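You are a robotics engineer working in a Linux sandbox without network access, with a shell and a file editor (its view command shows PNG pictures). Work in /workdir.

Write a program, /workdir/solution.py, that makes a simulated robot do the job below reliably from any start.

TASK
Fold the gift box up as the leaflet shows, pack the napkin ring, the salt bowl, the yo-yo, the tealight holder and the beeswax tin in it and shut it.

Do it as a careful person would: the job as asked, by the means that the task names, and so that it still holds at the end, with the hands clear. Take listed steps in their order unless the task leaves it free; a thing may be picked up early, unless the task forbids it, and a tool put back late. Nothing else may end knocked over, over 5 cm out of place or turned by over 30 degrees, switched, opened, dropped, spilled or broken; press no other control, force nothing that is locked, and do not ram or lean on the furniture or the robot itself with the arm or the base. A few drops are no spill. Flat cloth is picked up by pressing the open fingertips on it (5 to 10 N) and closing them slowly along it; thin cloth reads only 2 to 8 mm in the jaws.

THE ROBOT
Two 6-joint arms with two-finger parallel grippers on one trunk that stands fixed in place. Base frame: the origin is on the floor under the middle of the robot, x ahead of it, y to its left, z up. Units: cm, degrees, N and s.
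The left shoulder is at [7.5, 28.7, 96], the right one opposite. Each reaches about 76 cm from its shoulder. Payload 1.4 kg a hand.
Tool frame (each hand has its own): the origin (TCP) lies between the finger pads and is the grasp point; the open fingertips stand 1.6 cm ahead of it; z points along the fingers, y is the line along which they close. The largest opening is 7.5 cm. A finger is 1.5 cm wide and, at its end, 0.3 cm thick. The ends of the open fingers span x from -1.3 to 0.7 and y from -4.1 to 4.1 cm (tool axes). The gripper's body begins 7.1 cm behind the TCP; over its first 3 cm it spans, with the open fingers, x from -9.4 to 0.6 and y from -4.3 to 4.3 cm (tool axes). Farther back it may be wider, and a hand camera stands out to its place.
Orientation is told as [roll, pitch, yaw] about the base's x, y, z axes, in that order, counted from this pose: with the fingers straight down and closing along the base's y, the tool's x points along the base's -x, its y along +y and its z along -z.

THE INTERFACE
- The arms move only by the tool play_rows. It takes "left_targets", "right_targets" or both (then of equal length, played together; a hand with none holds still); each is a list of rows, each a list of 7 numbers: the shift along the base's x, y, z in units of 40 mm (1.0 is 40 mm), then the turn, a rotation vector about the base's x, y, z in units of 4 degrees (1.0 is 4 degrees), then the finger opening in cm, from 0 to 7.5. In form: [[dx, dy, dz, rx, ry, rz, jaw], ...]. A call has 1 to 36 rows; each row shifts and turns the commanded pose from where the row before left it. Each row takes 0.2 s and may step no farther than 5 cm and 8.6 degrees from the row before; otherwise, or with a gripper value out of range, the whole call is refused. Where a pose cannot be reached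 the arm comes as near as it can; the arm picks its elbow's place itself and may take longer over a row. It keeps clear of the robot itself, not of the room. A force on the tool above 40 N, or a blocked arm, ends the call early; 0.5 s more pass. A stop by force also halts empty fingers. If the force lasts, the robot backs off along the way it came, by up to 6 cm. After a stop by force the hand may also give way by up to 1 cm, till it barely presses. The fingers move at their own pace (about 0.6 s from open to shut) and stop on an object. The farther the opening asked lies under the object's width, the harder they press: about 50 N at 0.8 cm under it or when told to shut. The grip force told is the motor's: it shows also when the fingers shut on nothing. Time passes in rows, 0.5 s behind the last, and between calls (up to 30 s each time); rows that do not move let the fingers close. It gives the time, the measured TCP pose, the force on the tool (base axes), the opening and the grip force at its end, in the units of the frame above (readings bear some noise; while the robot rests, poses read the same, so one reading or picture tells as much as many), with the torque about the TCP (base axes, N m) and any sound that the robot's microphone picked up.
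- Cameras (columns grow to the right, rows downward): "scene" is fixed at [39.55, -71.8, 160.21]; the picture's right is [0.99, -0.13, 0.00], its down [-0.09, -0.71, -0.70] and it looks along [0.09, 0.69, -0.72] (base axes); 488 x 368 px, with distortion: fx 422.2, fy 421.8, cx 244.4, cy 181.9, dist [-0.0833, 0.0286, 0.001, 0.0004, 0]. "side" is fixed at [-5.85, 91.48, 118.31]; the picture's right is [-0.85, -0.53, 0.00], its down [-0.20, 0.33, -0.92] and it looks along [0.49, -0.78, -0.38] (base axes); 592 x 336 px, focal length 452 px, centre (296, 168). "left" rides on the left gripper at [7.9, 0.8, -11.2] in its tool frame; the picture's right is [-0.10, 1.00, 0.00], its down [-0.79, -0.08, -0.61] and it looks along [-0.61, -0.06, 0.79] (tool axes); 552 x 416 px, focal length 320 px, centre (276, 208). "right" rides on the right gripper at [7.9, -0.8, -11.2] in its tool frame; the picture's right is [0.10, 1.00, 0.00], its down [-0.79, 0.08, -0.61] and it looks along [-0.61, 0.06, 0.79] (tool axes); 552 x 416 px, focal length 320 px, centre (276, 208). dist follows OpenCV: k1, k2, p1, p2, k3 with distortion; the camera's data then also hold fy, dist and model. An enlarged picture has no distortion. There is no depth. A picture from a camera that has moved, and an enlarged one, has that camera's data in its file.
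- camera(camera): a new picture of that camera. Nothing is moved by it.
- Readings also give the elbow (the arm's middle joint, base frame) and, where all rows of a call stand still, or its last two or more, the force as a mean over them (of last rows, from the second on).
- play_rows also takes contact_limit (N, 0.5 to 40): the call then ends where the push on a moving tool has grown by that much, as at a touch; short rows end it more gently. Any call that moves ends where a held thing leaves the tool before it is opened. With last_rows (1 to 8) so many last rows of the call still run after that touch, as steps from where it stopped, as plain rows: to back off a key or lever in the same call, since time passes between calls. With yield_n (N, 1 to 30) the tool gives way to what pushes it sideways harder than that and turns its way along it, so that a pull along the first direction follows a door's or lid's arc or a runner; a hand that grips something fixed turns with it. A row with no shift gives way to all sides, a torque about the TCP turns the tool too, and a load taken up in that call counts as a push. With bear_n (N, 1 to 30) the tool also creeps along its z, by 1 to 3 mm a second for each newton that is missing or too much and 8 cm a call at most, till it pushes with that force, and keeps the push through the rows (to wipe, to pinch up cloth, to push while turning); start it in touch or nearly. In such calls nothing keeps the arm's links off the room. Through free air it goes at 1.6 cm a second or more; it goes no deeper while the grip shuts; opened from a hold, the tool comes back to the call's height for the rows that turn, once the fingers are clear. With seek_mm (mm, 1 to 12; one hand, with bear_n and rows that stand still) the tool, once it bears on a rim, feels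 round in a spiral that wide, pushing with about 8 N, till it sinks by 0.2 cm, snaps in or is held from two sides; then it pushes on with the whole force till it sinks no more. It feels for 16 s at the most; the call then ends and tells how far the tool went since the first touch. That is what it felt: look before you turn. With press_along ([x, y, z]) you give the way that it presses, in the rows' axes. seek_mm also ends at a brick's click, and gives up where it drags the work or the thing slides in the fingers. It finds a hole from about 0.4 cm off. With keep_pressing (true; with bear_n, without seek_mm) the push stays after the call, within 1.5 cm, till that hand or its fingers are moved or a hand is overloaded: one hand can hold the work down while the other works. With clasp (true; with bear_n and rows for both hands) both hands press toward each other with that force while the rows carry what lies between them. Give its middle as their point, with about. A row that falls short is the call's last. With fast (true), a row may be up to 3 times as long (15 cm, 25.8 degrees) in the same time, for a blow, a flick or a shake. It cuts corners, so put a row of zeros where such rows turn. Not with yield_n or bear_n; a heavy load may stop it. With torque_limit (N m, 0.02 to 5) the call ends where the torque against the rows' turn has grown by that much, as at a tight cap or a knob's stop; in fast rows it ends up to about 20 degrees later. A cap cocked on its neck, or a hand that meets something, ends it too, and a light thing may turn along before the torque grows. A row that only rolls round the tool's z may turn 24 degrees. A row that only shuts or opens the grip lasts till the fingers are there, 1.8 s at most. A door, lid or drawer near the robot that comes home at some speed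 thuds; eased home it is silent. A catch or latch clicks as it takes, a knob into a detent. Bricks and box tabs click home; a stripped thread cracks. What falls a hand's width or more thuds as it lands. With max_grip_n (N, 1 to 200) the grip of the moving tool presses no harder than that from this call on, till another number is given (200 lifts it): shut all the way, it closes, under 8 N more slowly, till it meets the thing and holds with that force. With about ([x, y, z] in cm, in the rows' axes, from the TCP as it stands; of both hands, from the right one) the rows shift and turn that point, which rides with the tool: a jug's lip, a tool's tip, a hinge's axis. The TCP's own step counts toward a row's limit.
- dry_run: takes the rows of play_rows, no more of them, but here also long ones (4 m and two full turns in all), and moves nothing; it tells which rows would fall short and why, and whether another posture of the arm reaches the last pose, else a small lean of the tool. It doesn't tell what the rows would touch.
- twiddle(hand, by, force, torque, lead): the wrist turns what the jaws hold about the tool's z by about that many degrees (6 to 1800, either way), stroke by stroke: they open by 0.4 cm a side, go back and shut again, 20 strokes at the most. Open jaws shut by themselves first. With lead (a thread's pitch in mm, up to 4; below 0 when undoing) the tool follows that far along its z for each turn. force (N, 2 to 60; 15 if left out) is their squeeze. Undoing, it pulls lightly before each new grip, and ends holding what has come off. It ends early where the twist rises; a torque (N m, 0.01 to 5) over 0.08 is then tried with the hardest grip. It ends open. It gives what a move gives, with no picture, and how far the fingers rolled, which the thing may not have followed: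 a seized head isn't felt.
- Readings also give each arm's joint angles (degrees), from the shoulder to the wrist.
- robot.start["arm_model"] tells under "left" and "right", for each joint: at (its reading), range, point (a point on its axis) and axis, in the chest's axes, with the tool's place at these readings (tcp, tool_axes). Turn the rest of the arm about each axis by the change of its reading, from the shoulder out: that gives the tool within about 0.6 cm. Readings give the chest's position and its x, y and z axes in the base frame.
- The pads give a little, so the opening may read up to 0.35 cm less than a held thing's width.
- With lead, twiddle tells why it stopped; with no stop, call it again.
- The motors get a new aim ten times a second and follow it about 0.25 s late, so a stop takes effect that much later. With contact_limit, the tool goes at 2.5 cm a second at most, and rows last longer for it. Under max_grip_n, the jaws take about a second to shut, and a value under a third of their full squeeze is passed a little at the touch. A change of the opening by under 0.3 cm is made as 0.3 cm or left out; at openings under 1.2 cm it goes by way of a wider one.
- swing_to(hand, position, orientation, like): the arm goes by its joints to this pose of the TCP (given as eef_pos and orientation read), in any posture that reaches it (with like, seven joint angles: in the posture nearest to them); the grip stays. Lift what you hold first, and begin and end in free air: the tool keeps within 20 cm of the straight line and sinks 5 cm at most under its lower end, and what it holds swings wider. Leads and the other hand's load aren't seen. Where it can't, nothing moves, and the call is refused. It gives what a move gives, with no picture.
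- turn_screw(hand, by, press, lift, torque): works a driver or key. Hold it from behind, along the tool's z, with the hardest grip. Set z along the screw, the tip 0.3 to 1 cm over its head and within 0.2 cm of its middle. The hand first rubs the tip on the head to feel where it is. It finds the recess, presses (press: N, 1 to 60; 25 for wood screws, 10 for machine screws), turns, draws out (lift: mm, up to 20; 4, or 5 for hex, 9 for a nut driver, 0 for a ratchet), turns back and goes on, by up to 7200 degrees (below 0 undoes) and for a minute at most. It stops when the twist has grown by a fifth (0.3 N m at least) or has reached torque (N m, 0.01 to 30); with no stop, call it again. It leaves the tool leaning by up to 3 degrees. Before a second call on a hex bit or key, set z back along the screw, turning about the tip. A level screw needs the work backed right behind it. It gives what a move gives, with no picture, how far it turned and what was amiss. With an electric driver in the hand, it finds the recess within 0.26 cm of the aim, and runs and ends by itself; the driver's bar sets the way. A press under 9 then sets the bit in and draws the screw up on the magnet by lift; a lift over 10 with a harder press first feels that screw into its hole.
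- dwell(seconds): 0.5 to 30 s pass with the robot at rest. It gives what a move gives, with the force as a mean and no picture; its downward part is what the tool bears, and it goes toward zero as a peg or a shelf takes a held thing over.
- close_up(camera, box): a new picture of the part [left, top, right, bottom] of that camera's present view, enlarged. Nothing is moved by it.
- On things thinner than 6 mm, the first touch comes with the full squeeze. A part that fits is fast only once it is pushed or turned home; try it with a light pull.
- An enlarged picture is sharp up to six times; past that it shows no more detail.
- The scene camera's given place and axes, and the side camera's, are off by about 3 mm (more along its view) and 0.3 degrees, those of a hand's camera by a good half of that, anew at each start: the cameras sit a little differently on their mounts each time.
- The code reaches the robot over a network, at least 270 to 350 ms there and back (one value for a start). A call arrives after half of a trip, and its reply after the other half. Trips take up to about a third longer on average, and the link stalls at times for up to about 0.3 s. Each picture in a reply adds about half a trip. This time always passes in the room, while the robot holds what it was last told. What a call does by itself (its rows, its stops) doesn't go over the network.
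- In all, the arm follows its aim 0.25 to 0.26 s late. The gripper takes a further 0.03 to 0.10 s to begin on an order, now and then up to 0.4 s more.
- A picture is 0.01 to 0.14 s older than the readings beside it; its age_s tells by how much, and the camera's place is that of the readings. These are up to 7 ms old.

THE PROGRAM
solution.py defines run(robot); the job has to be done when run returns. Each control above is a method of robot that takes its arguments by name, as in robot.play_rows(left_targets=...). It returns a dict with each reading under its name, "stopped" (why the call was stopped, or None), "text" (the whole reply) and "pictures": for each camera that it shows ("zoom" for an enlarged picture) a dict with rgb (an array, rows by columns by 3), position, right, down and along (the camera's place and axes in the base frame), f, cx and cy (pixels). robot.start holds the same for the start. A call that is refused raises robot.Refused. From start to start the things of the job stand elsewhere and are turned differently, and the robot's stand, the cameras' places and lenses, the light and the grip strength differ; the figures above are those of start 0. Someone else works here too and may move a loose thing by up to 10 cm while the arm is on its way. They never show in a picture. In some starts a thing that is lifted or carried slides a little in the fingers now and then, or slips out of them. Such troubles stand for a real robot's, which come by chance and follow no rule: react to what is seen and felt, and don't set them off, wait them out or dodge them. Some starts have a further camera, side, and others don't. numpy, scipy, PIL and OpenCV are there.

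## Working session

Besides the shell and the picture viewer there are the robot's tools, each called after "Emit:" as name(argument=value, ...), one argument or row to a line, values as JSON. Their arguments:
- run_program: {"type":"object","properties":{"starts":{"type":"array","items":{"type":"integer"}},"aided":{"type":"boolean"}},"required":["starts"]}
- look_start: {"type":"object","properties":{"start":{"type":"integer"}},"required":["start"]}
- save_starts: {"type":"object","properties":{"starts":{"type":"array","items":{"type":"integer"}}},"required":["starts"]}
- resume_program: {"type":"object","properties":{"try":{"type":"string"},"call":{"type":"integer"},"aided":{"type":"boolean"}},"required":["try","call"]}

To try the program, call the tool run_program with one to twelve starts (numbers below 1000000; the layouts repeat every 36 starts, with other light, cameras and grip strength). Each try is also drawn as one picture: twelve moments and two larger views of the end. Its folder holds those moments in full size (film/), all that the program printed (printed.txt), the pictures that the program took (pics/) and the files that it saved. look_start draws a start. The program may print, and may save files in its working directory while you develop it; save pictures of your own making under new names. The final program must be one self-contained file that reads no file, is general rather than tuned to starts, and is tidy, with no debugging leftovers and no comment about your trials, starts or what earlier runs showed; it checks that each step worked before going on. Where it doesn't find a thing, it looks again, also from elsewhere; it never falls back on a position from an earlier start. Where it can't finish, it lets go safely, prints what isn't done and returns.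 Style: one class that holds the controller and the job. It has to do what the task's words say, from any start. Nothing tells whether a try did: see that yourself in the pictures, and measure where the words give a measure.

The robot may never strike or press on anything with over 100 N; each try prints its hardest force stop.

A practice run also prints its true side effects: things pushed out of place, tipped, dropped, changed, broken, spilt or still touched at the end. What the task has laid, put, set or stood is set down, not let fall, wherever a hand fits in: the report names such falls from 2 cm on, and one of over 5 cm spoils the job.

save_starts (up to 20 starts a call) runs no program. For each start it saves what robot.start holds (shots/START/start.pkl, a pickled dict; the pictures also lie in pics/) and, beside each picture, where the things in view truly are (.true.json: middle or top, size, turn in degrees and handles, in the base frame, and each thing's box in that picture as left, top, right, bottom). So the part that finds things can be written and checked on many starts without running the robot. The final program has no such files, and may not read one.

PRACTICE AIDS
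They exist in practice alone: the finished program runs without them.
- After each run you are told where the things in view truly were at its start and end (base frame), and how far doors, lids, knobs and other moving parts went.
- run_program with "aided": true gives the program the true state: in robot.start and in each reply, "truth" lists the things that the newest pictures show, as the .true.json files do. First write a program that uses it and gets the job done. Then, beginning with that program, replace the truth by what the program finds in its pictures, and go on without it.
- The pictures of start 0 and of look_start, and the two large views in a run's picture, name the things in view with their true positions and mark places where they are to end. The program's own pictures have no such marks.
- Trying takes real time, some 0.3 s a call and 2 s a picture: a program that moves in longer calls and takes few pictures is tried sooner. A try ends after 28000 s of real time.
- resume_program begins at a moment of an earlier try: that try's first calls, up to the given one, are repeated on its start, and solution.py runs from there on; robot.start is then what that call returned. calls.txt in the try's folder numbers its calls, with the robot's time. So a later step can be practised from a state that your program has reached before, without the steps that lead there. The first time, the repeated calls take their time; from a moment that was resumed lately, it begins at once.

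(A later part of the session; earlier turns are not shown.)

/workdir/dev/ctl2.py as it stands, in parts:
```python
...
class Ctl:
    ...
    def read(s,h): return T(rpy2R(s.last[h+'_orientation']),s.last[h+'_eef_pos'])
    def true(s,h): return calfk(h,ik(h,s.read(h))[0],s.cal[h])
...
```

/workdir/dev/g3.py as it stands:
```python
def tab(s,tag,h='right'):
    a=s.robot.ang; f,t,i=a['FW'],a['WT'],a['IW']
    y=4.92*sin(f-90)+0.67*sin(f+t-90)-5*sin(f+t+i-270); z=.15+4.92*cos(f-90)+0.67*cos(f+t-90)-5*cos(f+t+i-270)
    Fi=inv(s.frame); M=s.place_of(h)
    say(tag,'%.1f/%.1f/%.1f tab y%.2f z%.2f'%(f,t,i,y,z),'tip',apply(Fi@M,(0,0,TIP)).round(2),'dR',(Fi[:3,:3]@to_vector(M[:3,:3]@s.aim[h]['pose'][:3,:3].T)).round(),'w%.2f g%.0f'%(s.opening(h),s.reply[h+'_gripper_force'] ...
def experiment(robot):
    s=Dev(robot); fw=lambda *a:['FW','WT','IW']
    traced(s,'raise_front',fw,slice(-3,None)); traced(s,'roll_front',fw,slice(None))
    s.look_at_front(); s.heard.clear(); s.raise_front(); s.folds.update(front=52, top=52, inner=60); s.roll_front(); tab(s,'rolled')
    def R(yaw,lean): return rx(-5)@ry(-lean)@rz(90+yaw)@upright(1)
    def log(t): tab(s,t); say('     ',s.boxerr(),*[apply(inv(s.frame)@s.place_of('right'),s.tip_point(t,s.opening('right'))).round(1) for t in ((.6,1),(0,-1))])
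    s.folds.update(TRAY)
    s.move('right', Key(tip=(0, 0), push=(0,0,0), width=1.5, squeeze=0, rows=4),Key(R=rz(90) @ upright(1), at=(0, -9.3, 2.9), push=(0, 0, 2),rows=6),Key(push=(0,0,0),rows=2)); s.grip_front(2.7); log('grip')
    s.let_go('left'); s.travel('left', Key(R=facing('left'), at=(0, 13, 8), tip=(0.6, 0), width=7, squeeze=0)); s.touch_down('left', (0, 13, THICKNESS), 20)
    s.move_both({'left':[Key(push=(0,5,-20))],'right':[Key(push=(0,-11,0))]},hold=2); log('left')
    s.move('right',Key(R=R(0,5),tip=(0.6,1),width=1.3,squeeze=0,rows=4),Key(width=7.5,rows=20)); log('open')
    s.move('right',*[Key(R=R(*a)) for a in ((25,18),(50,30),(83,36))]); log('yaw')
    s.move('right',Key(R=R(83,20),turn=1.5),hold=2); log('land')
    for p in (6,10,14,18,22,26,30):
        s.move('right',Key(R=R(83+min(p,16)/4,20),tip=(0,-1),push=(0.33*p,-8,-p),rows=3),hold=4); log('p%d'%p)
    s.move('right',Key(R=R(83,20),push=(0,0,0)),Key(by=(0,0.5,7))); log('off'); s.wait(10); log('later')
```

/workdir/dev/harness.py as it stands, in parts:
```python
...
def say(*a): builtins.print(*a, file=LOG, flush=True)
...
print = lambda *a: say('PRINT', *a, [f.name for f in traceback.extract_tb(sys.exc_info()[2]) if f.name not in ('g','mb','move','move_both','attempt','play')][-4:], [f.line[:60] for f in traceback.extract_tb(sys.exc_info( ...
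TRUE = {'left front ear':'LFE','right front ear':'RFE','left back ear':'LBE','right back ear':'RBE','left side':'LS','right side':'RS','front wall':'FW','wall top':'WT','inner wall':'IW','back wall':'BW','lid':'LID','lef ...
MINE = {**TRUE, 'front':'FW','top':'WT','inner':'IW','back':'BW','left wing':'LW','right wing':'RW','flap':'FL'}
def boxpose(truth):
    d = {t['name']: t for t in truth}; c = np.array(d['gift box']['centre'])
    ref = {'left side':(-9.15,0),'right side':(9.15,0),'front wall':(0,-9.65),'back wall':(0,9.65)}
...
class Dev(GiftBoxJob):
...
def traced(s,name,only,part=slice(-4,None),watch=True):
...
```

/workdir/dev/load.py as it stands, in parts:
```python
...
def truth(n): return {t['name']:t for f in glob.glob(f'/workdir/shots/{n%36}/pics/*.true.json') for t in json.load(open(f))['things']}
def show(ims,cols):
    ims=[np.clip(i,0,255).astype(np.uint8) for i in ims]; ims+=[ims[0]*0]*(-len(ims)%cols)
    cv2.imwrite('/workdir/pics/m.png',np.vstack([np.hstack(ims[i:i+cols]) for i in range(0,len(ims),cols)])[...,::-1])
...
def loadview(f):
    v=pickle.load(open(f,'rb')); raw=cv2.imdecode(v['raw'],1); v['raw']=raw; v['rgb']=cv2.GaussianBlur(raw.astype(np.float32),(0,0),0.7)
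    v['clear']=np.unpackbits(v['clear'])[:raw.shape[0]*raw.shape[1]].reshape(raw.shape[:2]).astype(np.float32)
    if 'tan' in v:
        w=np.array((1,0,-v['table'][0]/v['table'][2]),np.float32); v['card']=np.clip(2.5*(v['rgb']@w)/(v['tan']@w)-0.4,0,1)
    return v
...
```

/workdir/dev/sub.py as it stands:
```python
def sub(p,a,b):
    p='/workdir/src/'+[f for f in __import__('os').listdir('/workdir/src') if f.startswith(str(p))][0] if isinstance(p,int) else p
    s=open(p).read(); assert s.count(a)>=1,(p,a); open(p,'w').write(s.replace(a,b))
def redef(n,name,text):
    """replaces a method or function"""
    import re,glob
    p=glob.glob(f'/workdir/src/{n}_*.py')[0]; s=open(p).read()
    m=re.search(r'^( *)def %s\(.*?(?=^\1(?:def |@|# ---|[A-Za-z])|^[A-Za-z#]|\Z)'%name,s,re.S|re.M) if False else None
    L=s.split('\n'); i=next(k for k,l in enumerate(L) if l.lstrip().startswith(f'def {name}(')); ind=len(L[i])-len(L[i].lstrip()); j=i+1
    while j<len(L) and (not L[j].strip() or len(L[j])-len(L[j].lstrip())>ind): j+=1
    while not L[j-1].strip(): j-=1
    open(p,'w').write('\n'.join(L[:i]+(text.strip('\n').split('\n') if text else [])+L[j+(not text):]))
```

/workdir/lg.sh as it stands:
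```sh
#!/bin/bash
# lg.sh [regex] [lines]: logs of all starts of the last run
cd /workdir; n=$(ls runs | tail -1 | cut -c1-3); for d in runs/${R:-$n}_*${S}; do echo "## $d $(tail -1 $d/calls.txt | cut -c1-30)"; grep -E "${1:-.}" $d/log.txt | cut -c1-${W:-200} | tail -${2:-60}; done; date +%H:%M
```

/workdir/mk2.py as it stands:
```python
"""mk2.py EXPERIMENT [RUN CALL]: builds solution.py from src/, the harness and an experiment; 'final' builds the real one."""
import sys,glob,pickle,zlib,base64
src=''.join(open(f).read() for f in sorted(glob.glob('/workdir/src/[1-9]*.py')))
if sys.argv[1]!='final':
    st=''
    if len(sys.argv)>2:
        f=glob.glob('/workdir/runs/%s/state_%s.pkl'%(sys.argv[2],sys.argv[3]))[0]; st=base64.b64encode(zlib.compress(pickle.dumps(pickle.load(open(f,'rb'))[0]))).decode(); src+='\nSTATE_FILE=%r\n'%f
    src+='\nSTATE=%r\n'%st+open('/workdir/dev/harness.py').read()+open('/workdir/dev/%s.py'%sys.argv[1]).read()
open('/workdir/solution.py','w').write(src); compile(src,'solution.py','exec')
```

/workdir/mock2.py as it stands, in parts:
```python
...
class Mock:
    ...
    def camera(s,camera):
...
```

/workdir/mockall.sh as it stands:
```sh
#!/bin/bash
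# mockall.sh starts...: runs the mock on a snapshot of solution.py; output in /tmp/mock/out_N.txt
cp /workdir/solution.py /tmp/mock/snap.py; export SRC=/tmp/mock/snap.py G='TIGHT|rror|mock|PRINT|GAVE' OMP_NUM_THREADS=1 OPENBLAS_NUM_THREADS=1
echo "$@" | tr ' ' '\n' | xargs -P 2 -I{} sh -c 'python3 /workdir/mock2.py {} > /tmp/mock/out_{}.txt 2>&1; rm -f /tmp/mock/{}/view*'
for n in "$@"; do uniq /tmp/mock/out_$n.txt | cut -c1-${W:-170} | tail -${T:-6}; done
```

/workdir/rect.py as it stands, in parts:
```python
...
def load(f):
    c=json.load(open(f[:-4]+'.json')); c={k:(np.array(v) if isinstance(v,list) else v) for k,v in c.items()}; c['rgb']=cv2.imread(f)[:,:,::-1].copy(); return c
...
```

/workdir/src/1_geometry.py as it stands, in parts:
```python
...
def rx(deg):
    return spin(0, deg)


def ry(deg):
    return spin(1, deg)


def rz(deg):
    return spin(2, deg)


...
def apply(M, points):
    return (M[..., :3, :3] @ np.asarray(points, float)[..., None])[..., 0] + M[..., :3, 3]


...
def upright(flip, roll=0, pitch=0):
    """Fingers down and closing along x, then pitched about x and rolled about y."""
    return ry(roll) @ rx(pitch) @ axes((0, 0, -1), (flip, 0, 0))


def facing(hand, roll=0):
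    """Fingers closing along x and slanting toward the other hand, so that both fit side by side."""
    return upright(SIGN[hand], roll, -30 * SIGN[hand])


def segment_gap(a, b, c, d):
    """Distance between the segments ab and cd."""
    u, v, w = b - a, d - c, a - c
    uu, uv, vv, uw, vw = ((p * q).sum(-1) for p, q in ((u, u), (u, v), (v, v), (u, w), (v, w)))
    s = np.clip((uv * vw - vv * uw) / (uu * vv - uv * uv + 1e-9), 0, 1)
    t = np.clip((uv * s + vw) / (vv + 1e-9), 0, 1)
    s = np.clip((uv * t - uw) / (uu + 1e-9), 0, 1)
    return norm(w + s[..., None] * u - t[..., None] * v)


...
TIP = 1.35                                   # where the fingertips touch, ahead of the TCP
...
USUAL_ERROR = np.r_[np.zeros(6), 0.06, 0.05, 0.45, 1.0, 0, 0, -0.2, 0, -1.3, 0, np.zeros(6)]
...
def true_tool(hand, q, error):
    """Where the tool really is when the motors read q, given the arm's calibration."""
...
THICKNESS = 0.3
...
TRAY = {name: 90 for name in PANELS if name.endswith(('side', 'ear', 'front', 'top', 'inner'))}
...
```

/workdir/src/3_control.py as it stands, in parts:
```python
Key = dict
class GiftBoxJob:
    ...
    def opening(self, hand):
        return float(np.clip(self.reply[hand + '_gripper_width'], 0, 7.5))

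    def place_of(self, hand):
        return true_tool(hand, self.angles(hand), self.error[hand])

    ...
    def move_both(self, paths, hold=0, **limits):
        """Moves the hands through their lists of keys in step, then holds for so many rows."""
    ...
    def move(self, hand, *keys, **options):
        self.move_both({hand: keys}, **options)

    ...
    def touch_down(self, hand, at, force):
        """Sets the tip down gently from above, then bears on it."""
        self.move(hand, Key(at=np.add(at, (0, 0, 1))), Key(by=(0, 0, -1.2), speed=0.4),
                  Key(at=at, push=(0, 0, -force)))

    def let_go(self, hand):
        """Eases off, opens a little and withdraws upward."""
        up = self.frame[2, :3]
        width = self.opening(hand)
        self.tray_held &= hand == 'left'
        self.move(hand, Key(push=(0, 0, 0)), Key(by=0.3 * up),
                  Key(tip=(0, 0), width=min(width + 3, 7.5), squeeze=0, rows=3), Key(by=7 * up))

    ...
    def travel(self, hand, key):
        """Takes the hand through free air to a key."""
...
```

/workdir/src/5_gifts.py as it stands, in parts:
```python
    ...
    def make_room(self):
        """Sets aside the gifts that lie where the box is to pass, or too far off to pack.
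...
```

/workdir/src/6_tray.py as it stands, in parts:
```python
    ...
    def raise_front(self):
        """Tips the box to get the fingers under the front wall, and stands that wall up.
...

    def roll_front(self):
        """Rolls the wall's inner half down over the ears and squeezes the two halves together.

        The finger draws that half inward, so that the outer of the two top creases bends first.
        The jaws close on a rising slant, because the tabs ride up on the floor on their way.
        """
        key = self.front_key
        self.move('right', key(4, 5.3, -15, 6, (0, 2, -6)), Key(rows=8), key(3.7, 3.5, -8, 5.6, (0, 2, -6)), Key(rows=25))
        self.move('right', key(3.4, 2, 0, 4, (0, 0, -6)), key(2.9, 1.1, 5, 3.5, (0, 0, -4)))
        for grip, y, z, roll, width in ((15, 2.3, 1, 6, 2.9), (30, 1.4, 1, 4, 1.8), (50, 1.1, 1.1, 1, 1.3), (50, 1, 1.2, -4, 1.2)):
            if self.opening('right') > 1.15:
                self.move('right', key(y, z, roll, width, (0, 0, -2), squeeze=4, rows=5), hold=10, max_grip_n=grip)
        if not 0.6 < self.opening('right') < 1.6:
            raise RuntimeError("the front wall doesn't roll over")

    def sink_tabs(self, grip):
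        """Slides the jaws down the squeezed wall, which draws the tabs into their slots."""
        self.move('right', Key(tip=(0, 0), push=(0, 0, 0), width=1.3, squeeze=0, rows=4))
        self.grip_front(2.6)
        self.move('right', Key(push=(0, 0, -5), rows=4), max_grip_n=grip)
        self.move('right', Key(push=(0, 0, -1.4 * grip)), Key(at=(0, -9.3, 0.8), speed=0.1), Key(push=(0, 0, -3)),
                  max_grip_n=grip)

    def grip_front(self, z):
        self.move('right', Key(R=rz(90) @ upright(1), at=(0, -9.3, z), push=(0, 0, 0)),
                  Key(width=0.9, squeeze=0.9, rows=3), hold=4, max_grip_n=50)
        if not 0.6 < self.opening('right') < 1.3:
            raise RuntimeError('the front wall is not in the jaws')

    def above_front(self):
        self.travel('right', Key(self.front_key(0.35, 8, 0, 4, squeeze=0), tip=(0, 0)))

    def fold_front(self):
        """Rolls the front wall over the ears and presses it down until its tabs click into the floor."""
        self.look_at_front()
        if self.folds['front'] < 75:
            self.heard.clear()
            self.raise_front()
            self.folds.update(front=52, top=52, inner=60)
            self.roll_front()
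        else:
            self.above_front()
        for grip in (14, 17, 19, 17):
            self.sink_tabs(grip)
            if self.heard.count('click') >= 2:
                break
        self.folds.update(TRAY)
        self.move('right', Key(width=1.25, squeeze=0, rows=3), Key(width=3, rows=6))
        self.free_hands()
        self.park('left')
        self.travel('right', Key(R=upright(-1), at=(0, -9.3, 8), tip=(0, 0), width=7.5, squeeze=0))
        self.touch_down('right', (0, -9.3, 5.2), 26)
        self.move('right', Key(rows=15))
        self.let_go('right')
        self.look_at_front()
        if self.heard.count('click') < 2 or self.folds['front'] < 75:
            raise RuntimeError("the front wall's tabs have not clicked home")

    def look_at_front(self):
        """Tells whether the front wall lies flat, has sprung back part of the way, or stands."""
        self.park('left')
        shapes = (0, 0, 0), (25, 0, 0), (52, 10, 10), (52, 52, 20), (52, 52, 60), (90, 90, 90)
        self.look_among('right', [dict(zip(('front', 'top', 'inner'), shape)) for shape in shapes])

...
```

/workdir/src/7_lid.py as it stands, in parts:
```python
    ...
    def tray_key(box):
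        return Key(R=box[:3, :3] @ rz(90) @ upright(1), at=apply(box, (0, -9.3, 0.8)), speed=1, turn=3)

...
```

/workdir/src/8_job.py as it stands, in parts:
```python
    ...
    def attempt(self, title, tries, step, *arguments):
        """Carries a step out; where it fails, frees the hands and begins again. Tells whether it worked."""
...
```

```bash
cd /workdir; python3 - <<'E'
exec(open('/workdir/dev/sub.py').read())
redef(6,'roll_front','''
    def roll_front(self):
        """Rolls the wall's inner half down over the ears and squeezes the two halves together.

        The jaws close on a rising slant, because the tabs ride up on the floor on their way.
        """
        key = self.front_key
        self.move('right', key(3.7, 5.4, -24, 4.2, (0, 3, -5)), Key(rows=8), key(3.7, 3.4, -5, 4.1, (0, 3, -5)),
                  key(3.2, 2, 3, 3.7, (0, 1, -5)), key(2.9, 1.1, 7, 3.6, (0, 0, -4)))
        for grip, y, z, roll, width in ((15, 2.3, 1, 6, 2.9), (30, 1.4, 1, 4, 1.8), (50, 1.1, 1.1, 1, 1.3), (50, 1, 1.2, -4, 1.2)):
            if self.opening('right') > 1.15:
                self.move('right', key(y, z, roll, width, (0, 0, -2), squeeze=4, rows=5), hold=10, max_grip_n=grip)
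        if not 0.6 < self.opening('right') < 1.6:
            raise RuntimeError("the front wall doesn't roll over")
        self.move('right', Key(tip=(0, 0), push=(0, 0, 0), width=1.5, squeeze=0, rows=4),
                  Key(R=astride(), at=(0, -9.3, 2.9), push=(0, 0, 2), rows=6))
''')
redef(6,'sink_tabs','''
    def sink_tabs(self):
        """Presses the gripped wall's tabs into their slots, while the left hand holds the box down.

        The inner finger keeps the wall's foot over the slots, and the outer one swings up onto its top.
        """
        self.travel('left', Key(R=facing('left'), at=(0, 13, 8), tip=(0.6, 0), width=7, squeeze=0))
        self.touch_down('left', (0, 13, THICKNESS), 20)
        self.move_both({'left': [Key(push=(0, 5, -20))], 'right': [Key(push=(0, -11, 0))]}, hold=2)
        self.move('right', Key(R=astride(0, 5, -5), tip=(0.6, 1), width=1.3, squeeze=0, rows=4), Key(width=7.5, rows=20),
                  *[Key(R=astride(yaw, lean, -5)) for yaw, lean in ((25, 18), (50, 32), (70, 39), (83, 38))],
                  Key(R=astride(83, 20, -5), turn=1.5))
        for _ in range(3):
            self.move('right', Key(R=astride(84, 20, -5), tip=(0, -1), push=(2, -9, -6), rows=4),
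                      Key(R=astride(87, 20, -5), push=(8.5, -8, -26), rows=16), hold=15)
            self.move('right', Key(R=astride(83, 22, -5), push=(0, -11, 0)), hold=3)
            if self.heard.count('click') >= 2:
                break
        self.move_both({'left': [Key(push=(0, 0, -10))], 'right': [Key(push=(0, 0, 0)), Key(by=(0, 0.5, 7))]})
        self.let_go('left')
''')
redef(6,'fold_front','''
    def fold_front(self):
        """Rolls the front wall over the ears and presses it down until its tabs click into the floor."""
        self.look_at_front()
        if self.folds['front'] < 75:
            self.heard.clear()
            self.raise_front()
            self.folds.update(front=52, top=52, inner=60)
            self.roll_front()
            self.grip_front(2.7)
            self.let_go('left')
        else:
            self.above_front()
            self.grip_front(2.7)
        self.folds.update(TRAY)
        self.sink_tabs()
        self.look_at_front()
        if self.heard.count('click') < 2 or self.folds['front'] < 75:
            raise RuntimeError("the front wall's tabs have not clicked home")
''')
sub(6,"Key(R=rz(90) @ upright(1), at=(0, -9.3, z)","Key(R=astride(), at=(0, -9.3, z)")
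sub(7,"box[:3, :3] @ rz(90) @ upright(1)","box[:3, :3] @ astride()")
sub(1,'''def segment_gap(''','''def astride(yaw=0, lean=0, pitch=0):
    """Fingers down and closing along y, then turned about z, leant toward -x and pitched about x."""
    return rx(pitch) @ ry(-lean) @ rz(90 + yaw) @ upright(1)


def segment_gap(''')
s=open('dev/g3.py').read(); s=s[:s.index("def experiment")]
s+='''def experiment(robot):
    s=Dev(robot); fw=lambda *a:['FW','WT','IW']
    traced(s,'raise_front',fw,slice(-3,None)); traced(s,'roll_front',fw,slice(None)); traced(s,'sink_tabs',fw,slice(None)); traced(s,'fold_back',lambda:['BW','WT'],slice(-7,None))
    s.attempt('front',2,s.fold_front); tab(s,'end'); s.attempt('back',2,s.fold_back); tab(s,'end')
'''
open('dev/g3.py','w').write(s)
E
python3 mk2.py g3 104_start8 602; T=8 ./mockall.sh 8
```

```text
TIGHT left joint 19.3 [ 41.  15. 156.  -5.  74. -47.] body/table/leaflet/arm [ 0.1 -1.1 25.7 23.3] ['hold_side', 'move', 'mb', 'move_both']
Error KeyError('IW') [('tab', 2073)]
mock 8 calls 34 time 1778
```

Emit:
resume_program(
  try="104_start8",
  call=602,
  aided=true,
)

```text
start 8: the program ran to its end; ended at 1856 s after 52 calls; force stops 0; side effects: none; picture: runs/113_start8/film.png
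truly, at the start (base frame, cm): gift box middle [32.2, 19.5, 74.1], turned -23.0 degrees; napkin ring middle [24.9, -5.5, 75.2], turned 85.0 degrees; gift box inside top [32.2, 19.7, 74.3], turned -23.0 degrees; salt bowl middle [46.3, -17.5, 75.2], turned 118.0 degrees; yo-yo middle [22.2, -25.1, 75.2], turned 98.0 degrees; tealight holder middle [30.7, -21.7, 75.2], turned 23.0 degrees; beeswax tin middle [40.8, -6.9, 75.0], turned 109.0 degrees; gift box front wall middle [27.4, 8.4, 74.1], turned to -0.0 degrees (shut 90.0, open 0.0); gift box wall top middle [26.3, 5.8, 74.1], turned to -0.0 degrees (shut 90.0, open 0.0); gift box right front ear middle [38.0, 3.7, 74.1], turned to -0.0 degrees (shut 90.0, open 0.0); gift box inner wall middle [25.2, 3.3, 74.1], turned to 0.0 degrees (shut 90.0, open 0.0); gift box right side middle [42.9, 15.0, 74.1], turned to 0.0 degrees (shut 90.0, open 0.0); gift box left front ear middle [16.7, 12.9, 74.1], turned to -0.0 degrees (shut 90.0, open 0.0); gift box left side middle [21.5, 24.1, 74.1], turned to 0.0 degrees (shut 90.0, open 0.0); gift box back wall middle [36.9, 30.7, 74.1], turned to -0.0 degrees (shut 90.0, open 0.0); gift box right back ear middle [47.6, 26.1, 74.1], turned to 0.0 degrees (shut 90.0, open 0.0)
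truly, at the end (base frame, cm): gift box middle [37.4, 6.0, 74.1], turned 5.0 degrees; napkin ring middle [20.3, -14.4, 76.2], turned 162.0 degrees; gift box inside top [37.4, 6.2, 74.3], turned 5.0 degrees; salt bowl middle [46.3, -17.5, 75.2], turned 118.0 degrees; yo-yo middle [60.1, -16.6, 75.2], turned -22.0 degrees; tealight holder middle [52.9, -11.2, 75.2], turned 31.0 degrees; beeswax tin middle [53.0, -22.4, 75.0], turned 79.0 degrees; gift box lid middle [35.4, 27.3, 81.9], turned to -1.6 degrees (shut 90.0, open 0.0); gift box left back ear middle [30.2, 14.7, 76.5], turned to 88.6 degrees (shut 90.0, open 0.0); gift box left lid wing middle [24.8, 26.6, 82.1], turned to 0.4 degrees (shut 90.0, open 0.0); gift box back wall middle [36.3, 17.6, 75.5], turned to 34.5 degrees (shut 90.0, open 0.0); gift box right back ear middle [43.0, 15.9, 76.6], turned to 90.2 degrees (shut 90.0, open 0.0); gift box left side middle [28.4, 5.1, 76.6], turned to 91.0 degrees (shut 90.0, open 0.0); gift box right lid wing middle [46.0, 28.6, 82.1], turned to 0.1 degrees (shut 90.0, open 0.0); gift box lid flap middle [34.5, 36.6, 88.0], turned to 0.0 degrees (shut 90.0, open 0.0); gift box right side middle [46.6, 6.9, 76.6], turned to 89.0 degrees (shut 90.0, open 0.0)
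truly, parts that move: gift box front wall turns from 90 (shut) to 0 (open) degrees: -0 at the start, -0 to 90.7 on the way, 89.4 at the end; gift box wall top turns from 90 (shut) to 0 (open) degrees: -0 at the start, -0 to 98.4 on the way, 88 at the end; gift box right front ear turns from 90 (shut) to 0 (open) degrees: -0 at the start, -0 to 96.2 on the way, 89.6 at the end; gift box inner wall turns from 90 (shut) to 0 (open) degrees: 0 at the start, 0 to 109.8 on the way, 91.2 at the end; gift box right side turns from 90 (shut) to 0 (open) degrees: 0 at the start, 0 to 91.3 on the way, 89 at the end; gift box left front ear turns from 90 (shut) to 0 (open) degrees: -0 at the start, -0 to 93.3 on the way, 89.6 at the end; gift box left side turns from 90 (shut) to 0 (open) degrees: 0 at the start, 0 to 91.9 on the way, 91 at the end; gift box back wall turns from 90 (shut) to 0 (open) degrees: -0 at the start, -0.6 to 91.1 on the way, 34.5 at the end
```

```bash
cd /workdir; W=330 ./lg.sh; grep -B40 'making room call' runs/104_start8/log.txt | cut -c1-150 | tail -32
```

```text
## runs/113_start8 654 1855.6 s camera
 look 606 r 78!IW 0.65!FW!WT!IW 0.70!FW!WT 0.79 1.00 (35.2,8.1,-0) err-0.2,-0.4,-0.4 
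raise_front 1/0/-0w0.0F1 25/8/7w0.2F17 91/41/13w6.0F6
roll_front 91/98/50w3.4F6 91/97/60w2.7F4 90/70/110w0.9F4 90/70/108w1.7F1
   > 627 heard: click, click
sink_tabs 90/71/109w7.0F1 90/71/110w7.0F21 90/71/109w7.0F23 90/79/101w7.5F9 90/90/90w7.5F29 90/90/90w7.5F8 89/89/90w7.0F9 89/89/90w7.3F1
 look 634 r !FL!RW 0.60!FL 0.71!FL 0.69!FL 1.00 1.00 (35.2,8.2,1) err-0.1,-0.6,-0.2 
end 89.4/88.8/90.3 tab y0.75 z0.09 tip [-3.12 -7.53 34.8 ] dR [0. 0. 0.] w7.50 g0 F [ 1. -0.  0.]
 look 637 r 1.00 (35.3,7.9,0) err0.1,-0.8,-0.5 
 look 645 l 1.00 (37.4,5.1,5) err-0.2,-0.8,-0.3 
 look 654 l 1.00 (37.5,5.4,6) err-0.0,-0.6,-0.0 BW=34/34
fold_back -0/88w7.3F1 -0/88w4.0F1 -0/88w0.2F3 91/88w0.2F18 35/88w0.2F5 34/88w3.2F2 34/?w3.2F1
end 89.4/88.0/91.2 tab y0.74 z0.10 tip [ -9.27 -54.2   26.66] dR [ 0.  0. -0.] w3.86 g0 F [1. 0. 0.]
06:48
cal 22 1.3 err0.2,-0.6,-0.2 edge 17.5
== finding the blank call 80 t 182 cpu 12
gifts napk:-0.1,-0.6 teal:-0.3,-0.8,-1 salt:-0.2,-0.8 yo-y:-0.4,-0.9 bees:-0.2,-0.7 depth 56.5
== finding the gifts call 120 t 264 cpu 14
transfer right napkin ring 0.6 0 w7.5F1 w7.5F1 w3.2F0
transfer right tealight holder 0.6 0 w5.4F2 w5.4F6 w5.4F2
transfer right yo-yo 1.2 0 w5.3F2 w5.3F6 w5.3F2
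transfer right beeswax tin 0.6 0 w4.9F1 w4.9F5 w4.9F2
transfer right napkin ring 0.6 0 w7.5F2 w0.0F1 w0.0F1
transfer right napkin ring 0.6 0 w7.5F1 w7.5F4 w3.2F3
transfer right napkin ring 0.6 0 w0.0F1 w0.0F2 w0.0F1
transfer right napkin ring 0.6 0 w0.0F2 w0.0F1 w0.0F0
transfer right napkin ring 0.6 0 w7.5F1 w7.4F4 w3.2F3
transfer right napkin ring 0.6 0 w7.5F2 w7.5F3 w3.2F2
transfer right napkin ring 0.6 0 w0.0F1 w0.0F2 w0.0F1
transfer right napkin ring 0.6 0 w0.0F1 w0.0F1 w0.0F1
transfer right napkin ring 0.6 0 w0.0F1 w0.0F2 w0.0F0
transfer right napkin ring 0.6 0 w0.0F1 w0.0F3 w0.0F0
== making room call 435 t 971 cpu 48
```

```bash
cd /workdir; cat > /tmp/t1.py <<'E'
exec(open('/workdir/dev/load.py').read())
import os
vs=[(int(f[-7:-4]),f) for f in sorted(glob.glob('/workdir/runs/104_start8/view_*.pkl'))]
ims=[];last=None
for n,f in vs:
    if 118<n<300:
        v=loadview(f); t={x['name']:x for x in v['truth'] or []}.get('napkin ring')
        b=v['gifts'].get('napkin ring'); M=true_tool(v['camera'],v['angles'],USUAL_ERROR)
        cur=(t and (t['centre'],t['yaw']),b is not None and tuple(b[:2,3].round(1).tolist()))
        if cur!=last and t: print(n,v['camera'],cur,M[:3,3].round(1),M[:3,2].round(2),M[:3,1].round(2)); ims.append(v['raw'])
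        if t: last=cur
show(ims[:4],2); print(truth(8)['napkin ring'])
E
python3 /tmp/t1.py; sed -n 120,132p runs/104_start8/calls.txt | cut -c1-150
```

```text
120 left (([24.9, -5.5, 75.2], 85.0), False) [ 46.5  35.1 101.6] [ 0.54  0.29 -0.79] [0.78 0.18 0.59]
125 right (([24.9, -5.5, 75.2], 85.0), (24.8, -6.1)) [26.1 -7.1 84.1] [-0.17  0.09 -0.98] [ 0.74  0.67 -0.06]
134 right (([21.2, -13.3, 76.2], 147.0), (24.6, -6.1)) [ 30.5 -21.5  84.2] [ 0.02 -0.17 -0.98] [ 0.95  0.32 -0.04]
174 right (([21.2, -13.3, 76.2], 147.0), False) [26.8 -6.1 92. ] [ 0.41 -0.18 -0.89] [-0.58 -0.81 -0.11]
178 right (([21.2, -13.3, 76.2], 147.0), (20.7, -14.3)) [ 24.1 -13.5  84.2] [-0.45 -0.13 -0.88] [-0.21  0.98 -0.04]
185 right (([21.2, -13.3, 76.2], 147.0), False) [26.8 -6.2 92. ] [ 0.41 -0.18 -0.89] [-0.58 -0.81 -0.11]
194 right (([20.0, -13.7, 76.2], -160.0), (20.8, -14.2)) [ 24.2 -14.8  84.1] [-0.45  0.09 -0.89] [ 0.3   0.95 -0.05]
201 right (([20.0, -13.7, 76.2], -160.0), False) [ 33.7 -22.3  96.9] [ 0.47  0.56 -0.68] [0.22 0.67 0.7 ]
211 right (([20.0, -13.7, 76.2], -160.0), (19.3, -13.3)) [ 22.5 -14.   83.9] [-0.45  0.08 -0.89] [ 0.3   0.95 -0.06]
218 right (([20.0, -13.7, 76.2], -160.0), False) [ 33.6 -22.3  96.9] [ 0.47  0.56 -0.68] [0.22 0.68 0.7 ]
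246 right (([20.0, -13.7, 76.2], -160.0), (19.5, -14.5)) [ 22.8 -15.2  84.1] [-0.45  0.09 -0.89] [ 0.3   0.95 -0.06]
253 right (([20.0, -13.7, 76.2], -160.0), False) [ 33.7 -22.3  97. ] [ 0.47  0.56 -0.68] [0.22 0.68 0.7 ]
286 right (([20.3, -14.2, 76.2], 159.0), (19.4, -14.5)) [ 22.9 -15.1  84.1] [-0.45  0.09 -0.89] [ 0.3   0.95 -0.06]
293 right (([20.3, -14.2, 76.2], 159.0), False) [ 33.6 -22.2  96.9] [ 0.47  0.56 -0.68] [0.22 0.67 0.71]
{'name': 'napkin ring', 'centre': [24.9, -5.5, 75.2], 'size': [4.6, 4.4, 2.4], 'yaw': 85.0, 'tilt': 0, 'foot_top_z': [74.0, 76.4], 'box': [65, 0, 130, 40]}
120 264.1 s camera
121 271.3 s play_rows
122 272.7 s play_rows
123 277.0 s play_rows
124 279.1 s dwell
125 279.4 s camera
126 280.6 s play_rows
127 282.2 s play_rows
128 284.6 s play_rows
129 288.2 s play_rows
130 291.5 s play_rows
131 293.1 s play_rows
132 295.3 s play_rows
```

View /workdir/pics/m.png

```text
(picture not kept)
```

```bash
cd /workdir; cp dev/g3.py dev/g4.py; cat > dev/g3.py <<'E'
def experiment(robot):
    s=Dev(robot); m=s.move_both; t=s.transfer
    def mb(paths,**o):
        h=list(paths)[0]; ks=paths[h]
        for part in ([ks] if len(ks)>4 else [[k] for k in ks]):
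            m({h:part},**o); r=s.robot.true['napkin ring']; M=s.place_of(h)
            say(s.robot.n,h,r['centre'],r.get('tilt'),'tip',apply(M,(0,0,TIP)).round(1),'w',s.opening(h),'F',s.reply[h+'_contact_force'])
            if M[2,3]<80 and h=='right': cv2.imwrite('z_%d.png'%s.robot.n,s.robot.camera(camera=h)['pictures'][h]['rgb'][...,::-1])
    def transfer(*a):
        s.move_both=mb; say(a[:2],a[2].round(2).tolist(),a[3:5]); t(*a); raise KeyError
    s.transfer=transfer; s.make_room()
E
python3 mk2.py g3 104_start8 120
```

```text
(no output)
```

Emit:
resume_program(
  try="104_start8",
  call=120,
  aided=true,
)

```text
start 8: the program ran to its end; ended at 298 s after 21 calls; force stops 0; side effects: none; picture: runs/114_start8/film.png
truly, at the start (base frame, cm): gift box middle [32.2, 19.5, 74.1], turned -23.0 degrees; napkin ring middle [24.9, -5.5, 75.2], turned 85.0 degrees; gift box inside top [32.2, 19.7, 74.3], turned -23.0 degrees; salt bowl middle [46.3, -17.5, 75.2], turned 118.0 degrees; yo-yo middle [22.2, -25.1, 75.2], turned 98.0 degrees; tealight holder middle [30.7, -21.7, 75.2], turned 23.0 degrees; beeswax tin middle [40.8, -6.9, 75.0], turned 109.0 degrees; gift box front wall middle [27.4, 8.4, 74.1], turned to -0.0 degrees (shut 90.0, open 0.0); gift box wall top middle [26.3, 5.8, 74.1], turned to -0.0 degrees (shut 90.0, open 0.0); gift box right front ear middle [38.0, 3.7, 74.1], turned to -0.0 degrees (shut 90.0, open 0.0); gift box inner wall middle [25.2, 3.3, 74.1], turned to 0.0 degrees (shut 90.0, open 0.0); gift box right side middle [42.9, 15.0, 74.1], turned to 0.0 degrees (shut 90.0, open 0.0); gift box left front ear middle [16.7, 12.9, 74.1], turned to -0.0 degrees (shut 90.0, open 0.0); gift box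 left side middle [21.5, 24.1, 74.1], turned to 0.0 degrees (shut 90.0, open 0.0); gift box back wall middle [36.9, 30.7, 74.1], turned to -0.0 degrees (shut 90.0, open 0.0); gift box right back ear middle [47.6, 26.1, 74.1], turned to 0.0 degrees (shut 90.0, open 0.0)
truly, at the end (base frame, cm): gift box middle [32.2, 19.5, 74.1], turned -23.0 degrees; napkin ring middle [21.6, -13.0, 75.2], turned 84.0 degrees; gift box inside top [32.2, 19.7, 74.3], turned -23.0 degrees; salt bowl middle [46.3, -17.5, 75.2], turned 118.0 degrees; yo-yo middle [22.2, -25.1, 75.2], turned 98.0 degrees; tealight holder middle [30.7, -21.7, 75.2], turned 23.0 degrees; beeswax tin middle [40.8, -6.9, 75.0], turned 109.0 degrees; gift box inner wall middle [25.2, 3.3, 74.1], turned to 0.0 degrees (shut 90.0, open 0.0); gift box wall top middle [26.3, 5.8, 74.1], turned to -0.0 degrees (shut 90.0, open 0.0); gift box front wall middle [27.4, 8.4, 74.1], turned to -0.0 degrees (shut 90.0, open 0.0); gift box right front ear middle [38.0, 3.7, 74.1], turned to -0.0 degrees (shut 90.0, open 0.0); gift box left front ear middle [16.7, 12.9, 74.1], turned to -0.0 degrees (shut 90.0, open 0.0); gift box left lid wing middle [31.9, 45.8, 74.1], turned to 0.0 degrees (shut 90.0, open 0.0); gift box right side middle [42.9, 15.0, 74.1], turned to 0.0 degrees (shut 90.0, open 0.0); gift box lid middle [41.5, 41.4, 74.1], turned to 0.0 degrees (shut 90.0, open 0.0); gift box lid flap middle [45.9, 51.6, 74.1], turned to 0.0 degrees (shut 90.0, open 0.0)
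truly, parts that move: gift box front wall turns from 90 (shut) to 0 (open) degrees: -0 at the start, -0 to -0 on the way, -0 at the end; gift box wall top turns from 90 (shut) to 0 (open) degrees: -0 at the start, -0 to -0 on the way, -0 at the end; gift box right front ear turns from 90 (shut) to 0 (open) degrees: -0 at the start, -0 to -0 on the way, -0 at the end; gift box inner wall turns from 90 (shut) to 0 (open) degrees: 0 at the start, 0 to 0 on the way, 0 at the end; gift box right side turns from 90 (shut) to 0 (open) degrees: 0 at the start, 0 to 0 on the way, 0 at the end; gift box left front ear turns from 90 (shut) to 0 (open) degrees: -0 at the start, -0 to -0 on the way, -0 at the end; gift box left side turns from 90 (shut) to 0 (open) degrees: 0 at the start, 0 to 0 on the way, 0 at the end; gift box back wall turns from 90 (shut) to 0 (open) degrees: -0 at the start, -0 to -0 on the way, -0 at the end
```

```bash
cd /workdir; W=330 ./lg.sh; sed -n '/finding the gifts call/,/making room call/p' runs/104_start9/log.txt | cut -c1-220
```

```text
## runs/114_start8 141 298.2 s play_rows
('right', 'napkin ring') [[-0.7, 0.71, -0.12], [0.7, 0.71, 0.12], [0.17, 0.0, -0.98]] (np.float64(0.6), np.int64(0))
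121 left [24.9, -5.5, 75.2] 0 tip [ 33.7  49.3 100.9] w 0.0 F [-0.2, -0.3, -0.3]
122 right [24.9, -5.5, 75.2] 0 tip [ 33.7 -49.4 100.9] w 7.5 F [0.8, 0.4, -0.3]
123 right [24.9, -5.5, 75.2] 0 tip [25.2 -6.8 82.7] w 7.5 F [-1.7, 0.2, 0.4]
126 right [24.9, -5.5, 75.2] 0 tip [25.2 -6.8 82.7] w 7.5 F [0.0, -0.7, -0.7]
127 right [24.9, -5.5, 75.2] 0 tip [25.1 -6.6 82.9] w 7.5 F [-0.1, 0.4, -0.8]
128 right [24.9, -5.5, 75.2] 0 tip [25.1 -6.6 82.9] w 7.5 F [1.1, -0.5, 0.0]
129 right [22.5, -10.9, 75.2] 0 tip [24.5 -6.1 77.6] w 7.5 F [0.4, -0.4, 1.3]
131 right [21.6, -13.0, 75.2] 0 tip [24.4 -6.1 74.5] w 7.5 F [1.2, 0.6, -1.2]
133 right [21.6, -13.0, 75.2] 0 tip [24.4 -6.1 74.5] w 3.08 F [0.4, -1.0, 0.5]
135 right [21.6, -13.0, 75.2] 0 tip [24.3 -6.3 74.5] w 5.18 F [-0.2, 1.0, 0.3]
137 right [21.6, -13.0, 75.2] 0 tip [24.3 -6.3 74.5] w 5.18 F [-0.1, 0.6, 0.2]
139 right [21.6, -13.0, 75.2] 0 tip [24.6 -5.9 77.5] w 5.18 F [-0.1, 0.2, -1.6]
141 right [21.6, -13.0, 75.2] 0 tip [24.6 -6.1 81.6] w 5.18 F [0.0, 0.3, -1.1]
Error KeyError() [('make_room', 1349), ('transfer', 2081)]
06:59
== finding the gifts call 130 t 270 cpu 13
transfer right napkin ring 0.6 0 w4.5F2 w4.5F3 w4.5F1
   > 143 stopped in row 13 (right hand): the arm was blocked; the commanded pose is now the measured one
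transfer right tealight holder 0.6 0 
PRINT Trouble in making room: stopped in row 13 (right hand): the arm was blocked ['make_room', 'transfer', 'travel'] ['self.travel(hand, above)']
   > resync right
transfer right yo-yo 0.6 0 w5.1F1 w5.1F4 w5.1F2
transfer right tealight holder 0.6 0 w5.3F1 w5.3F5 w5.3F7
== making room call 166 t 353 cpu 17
```

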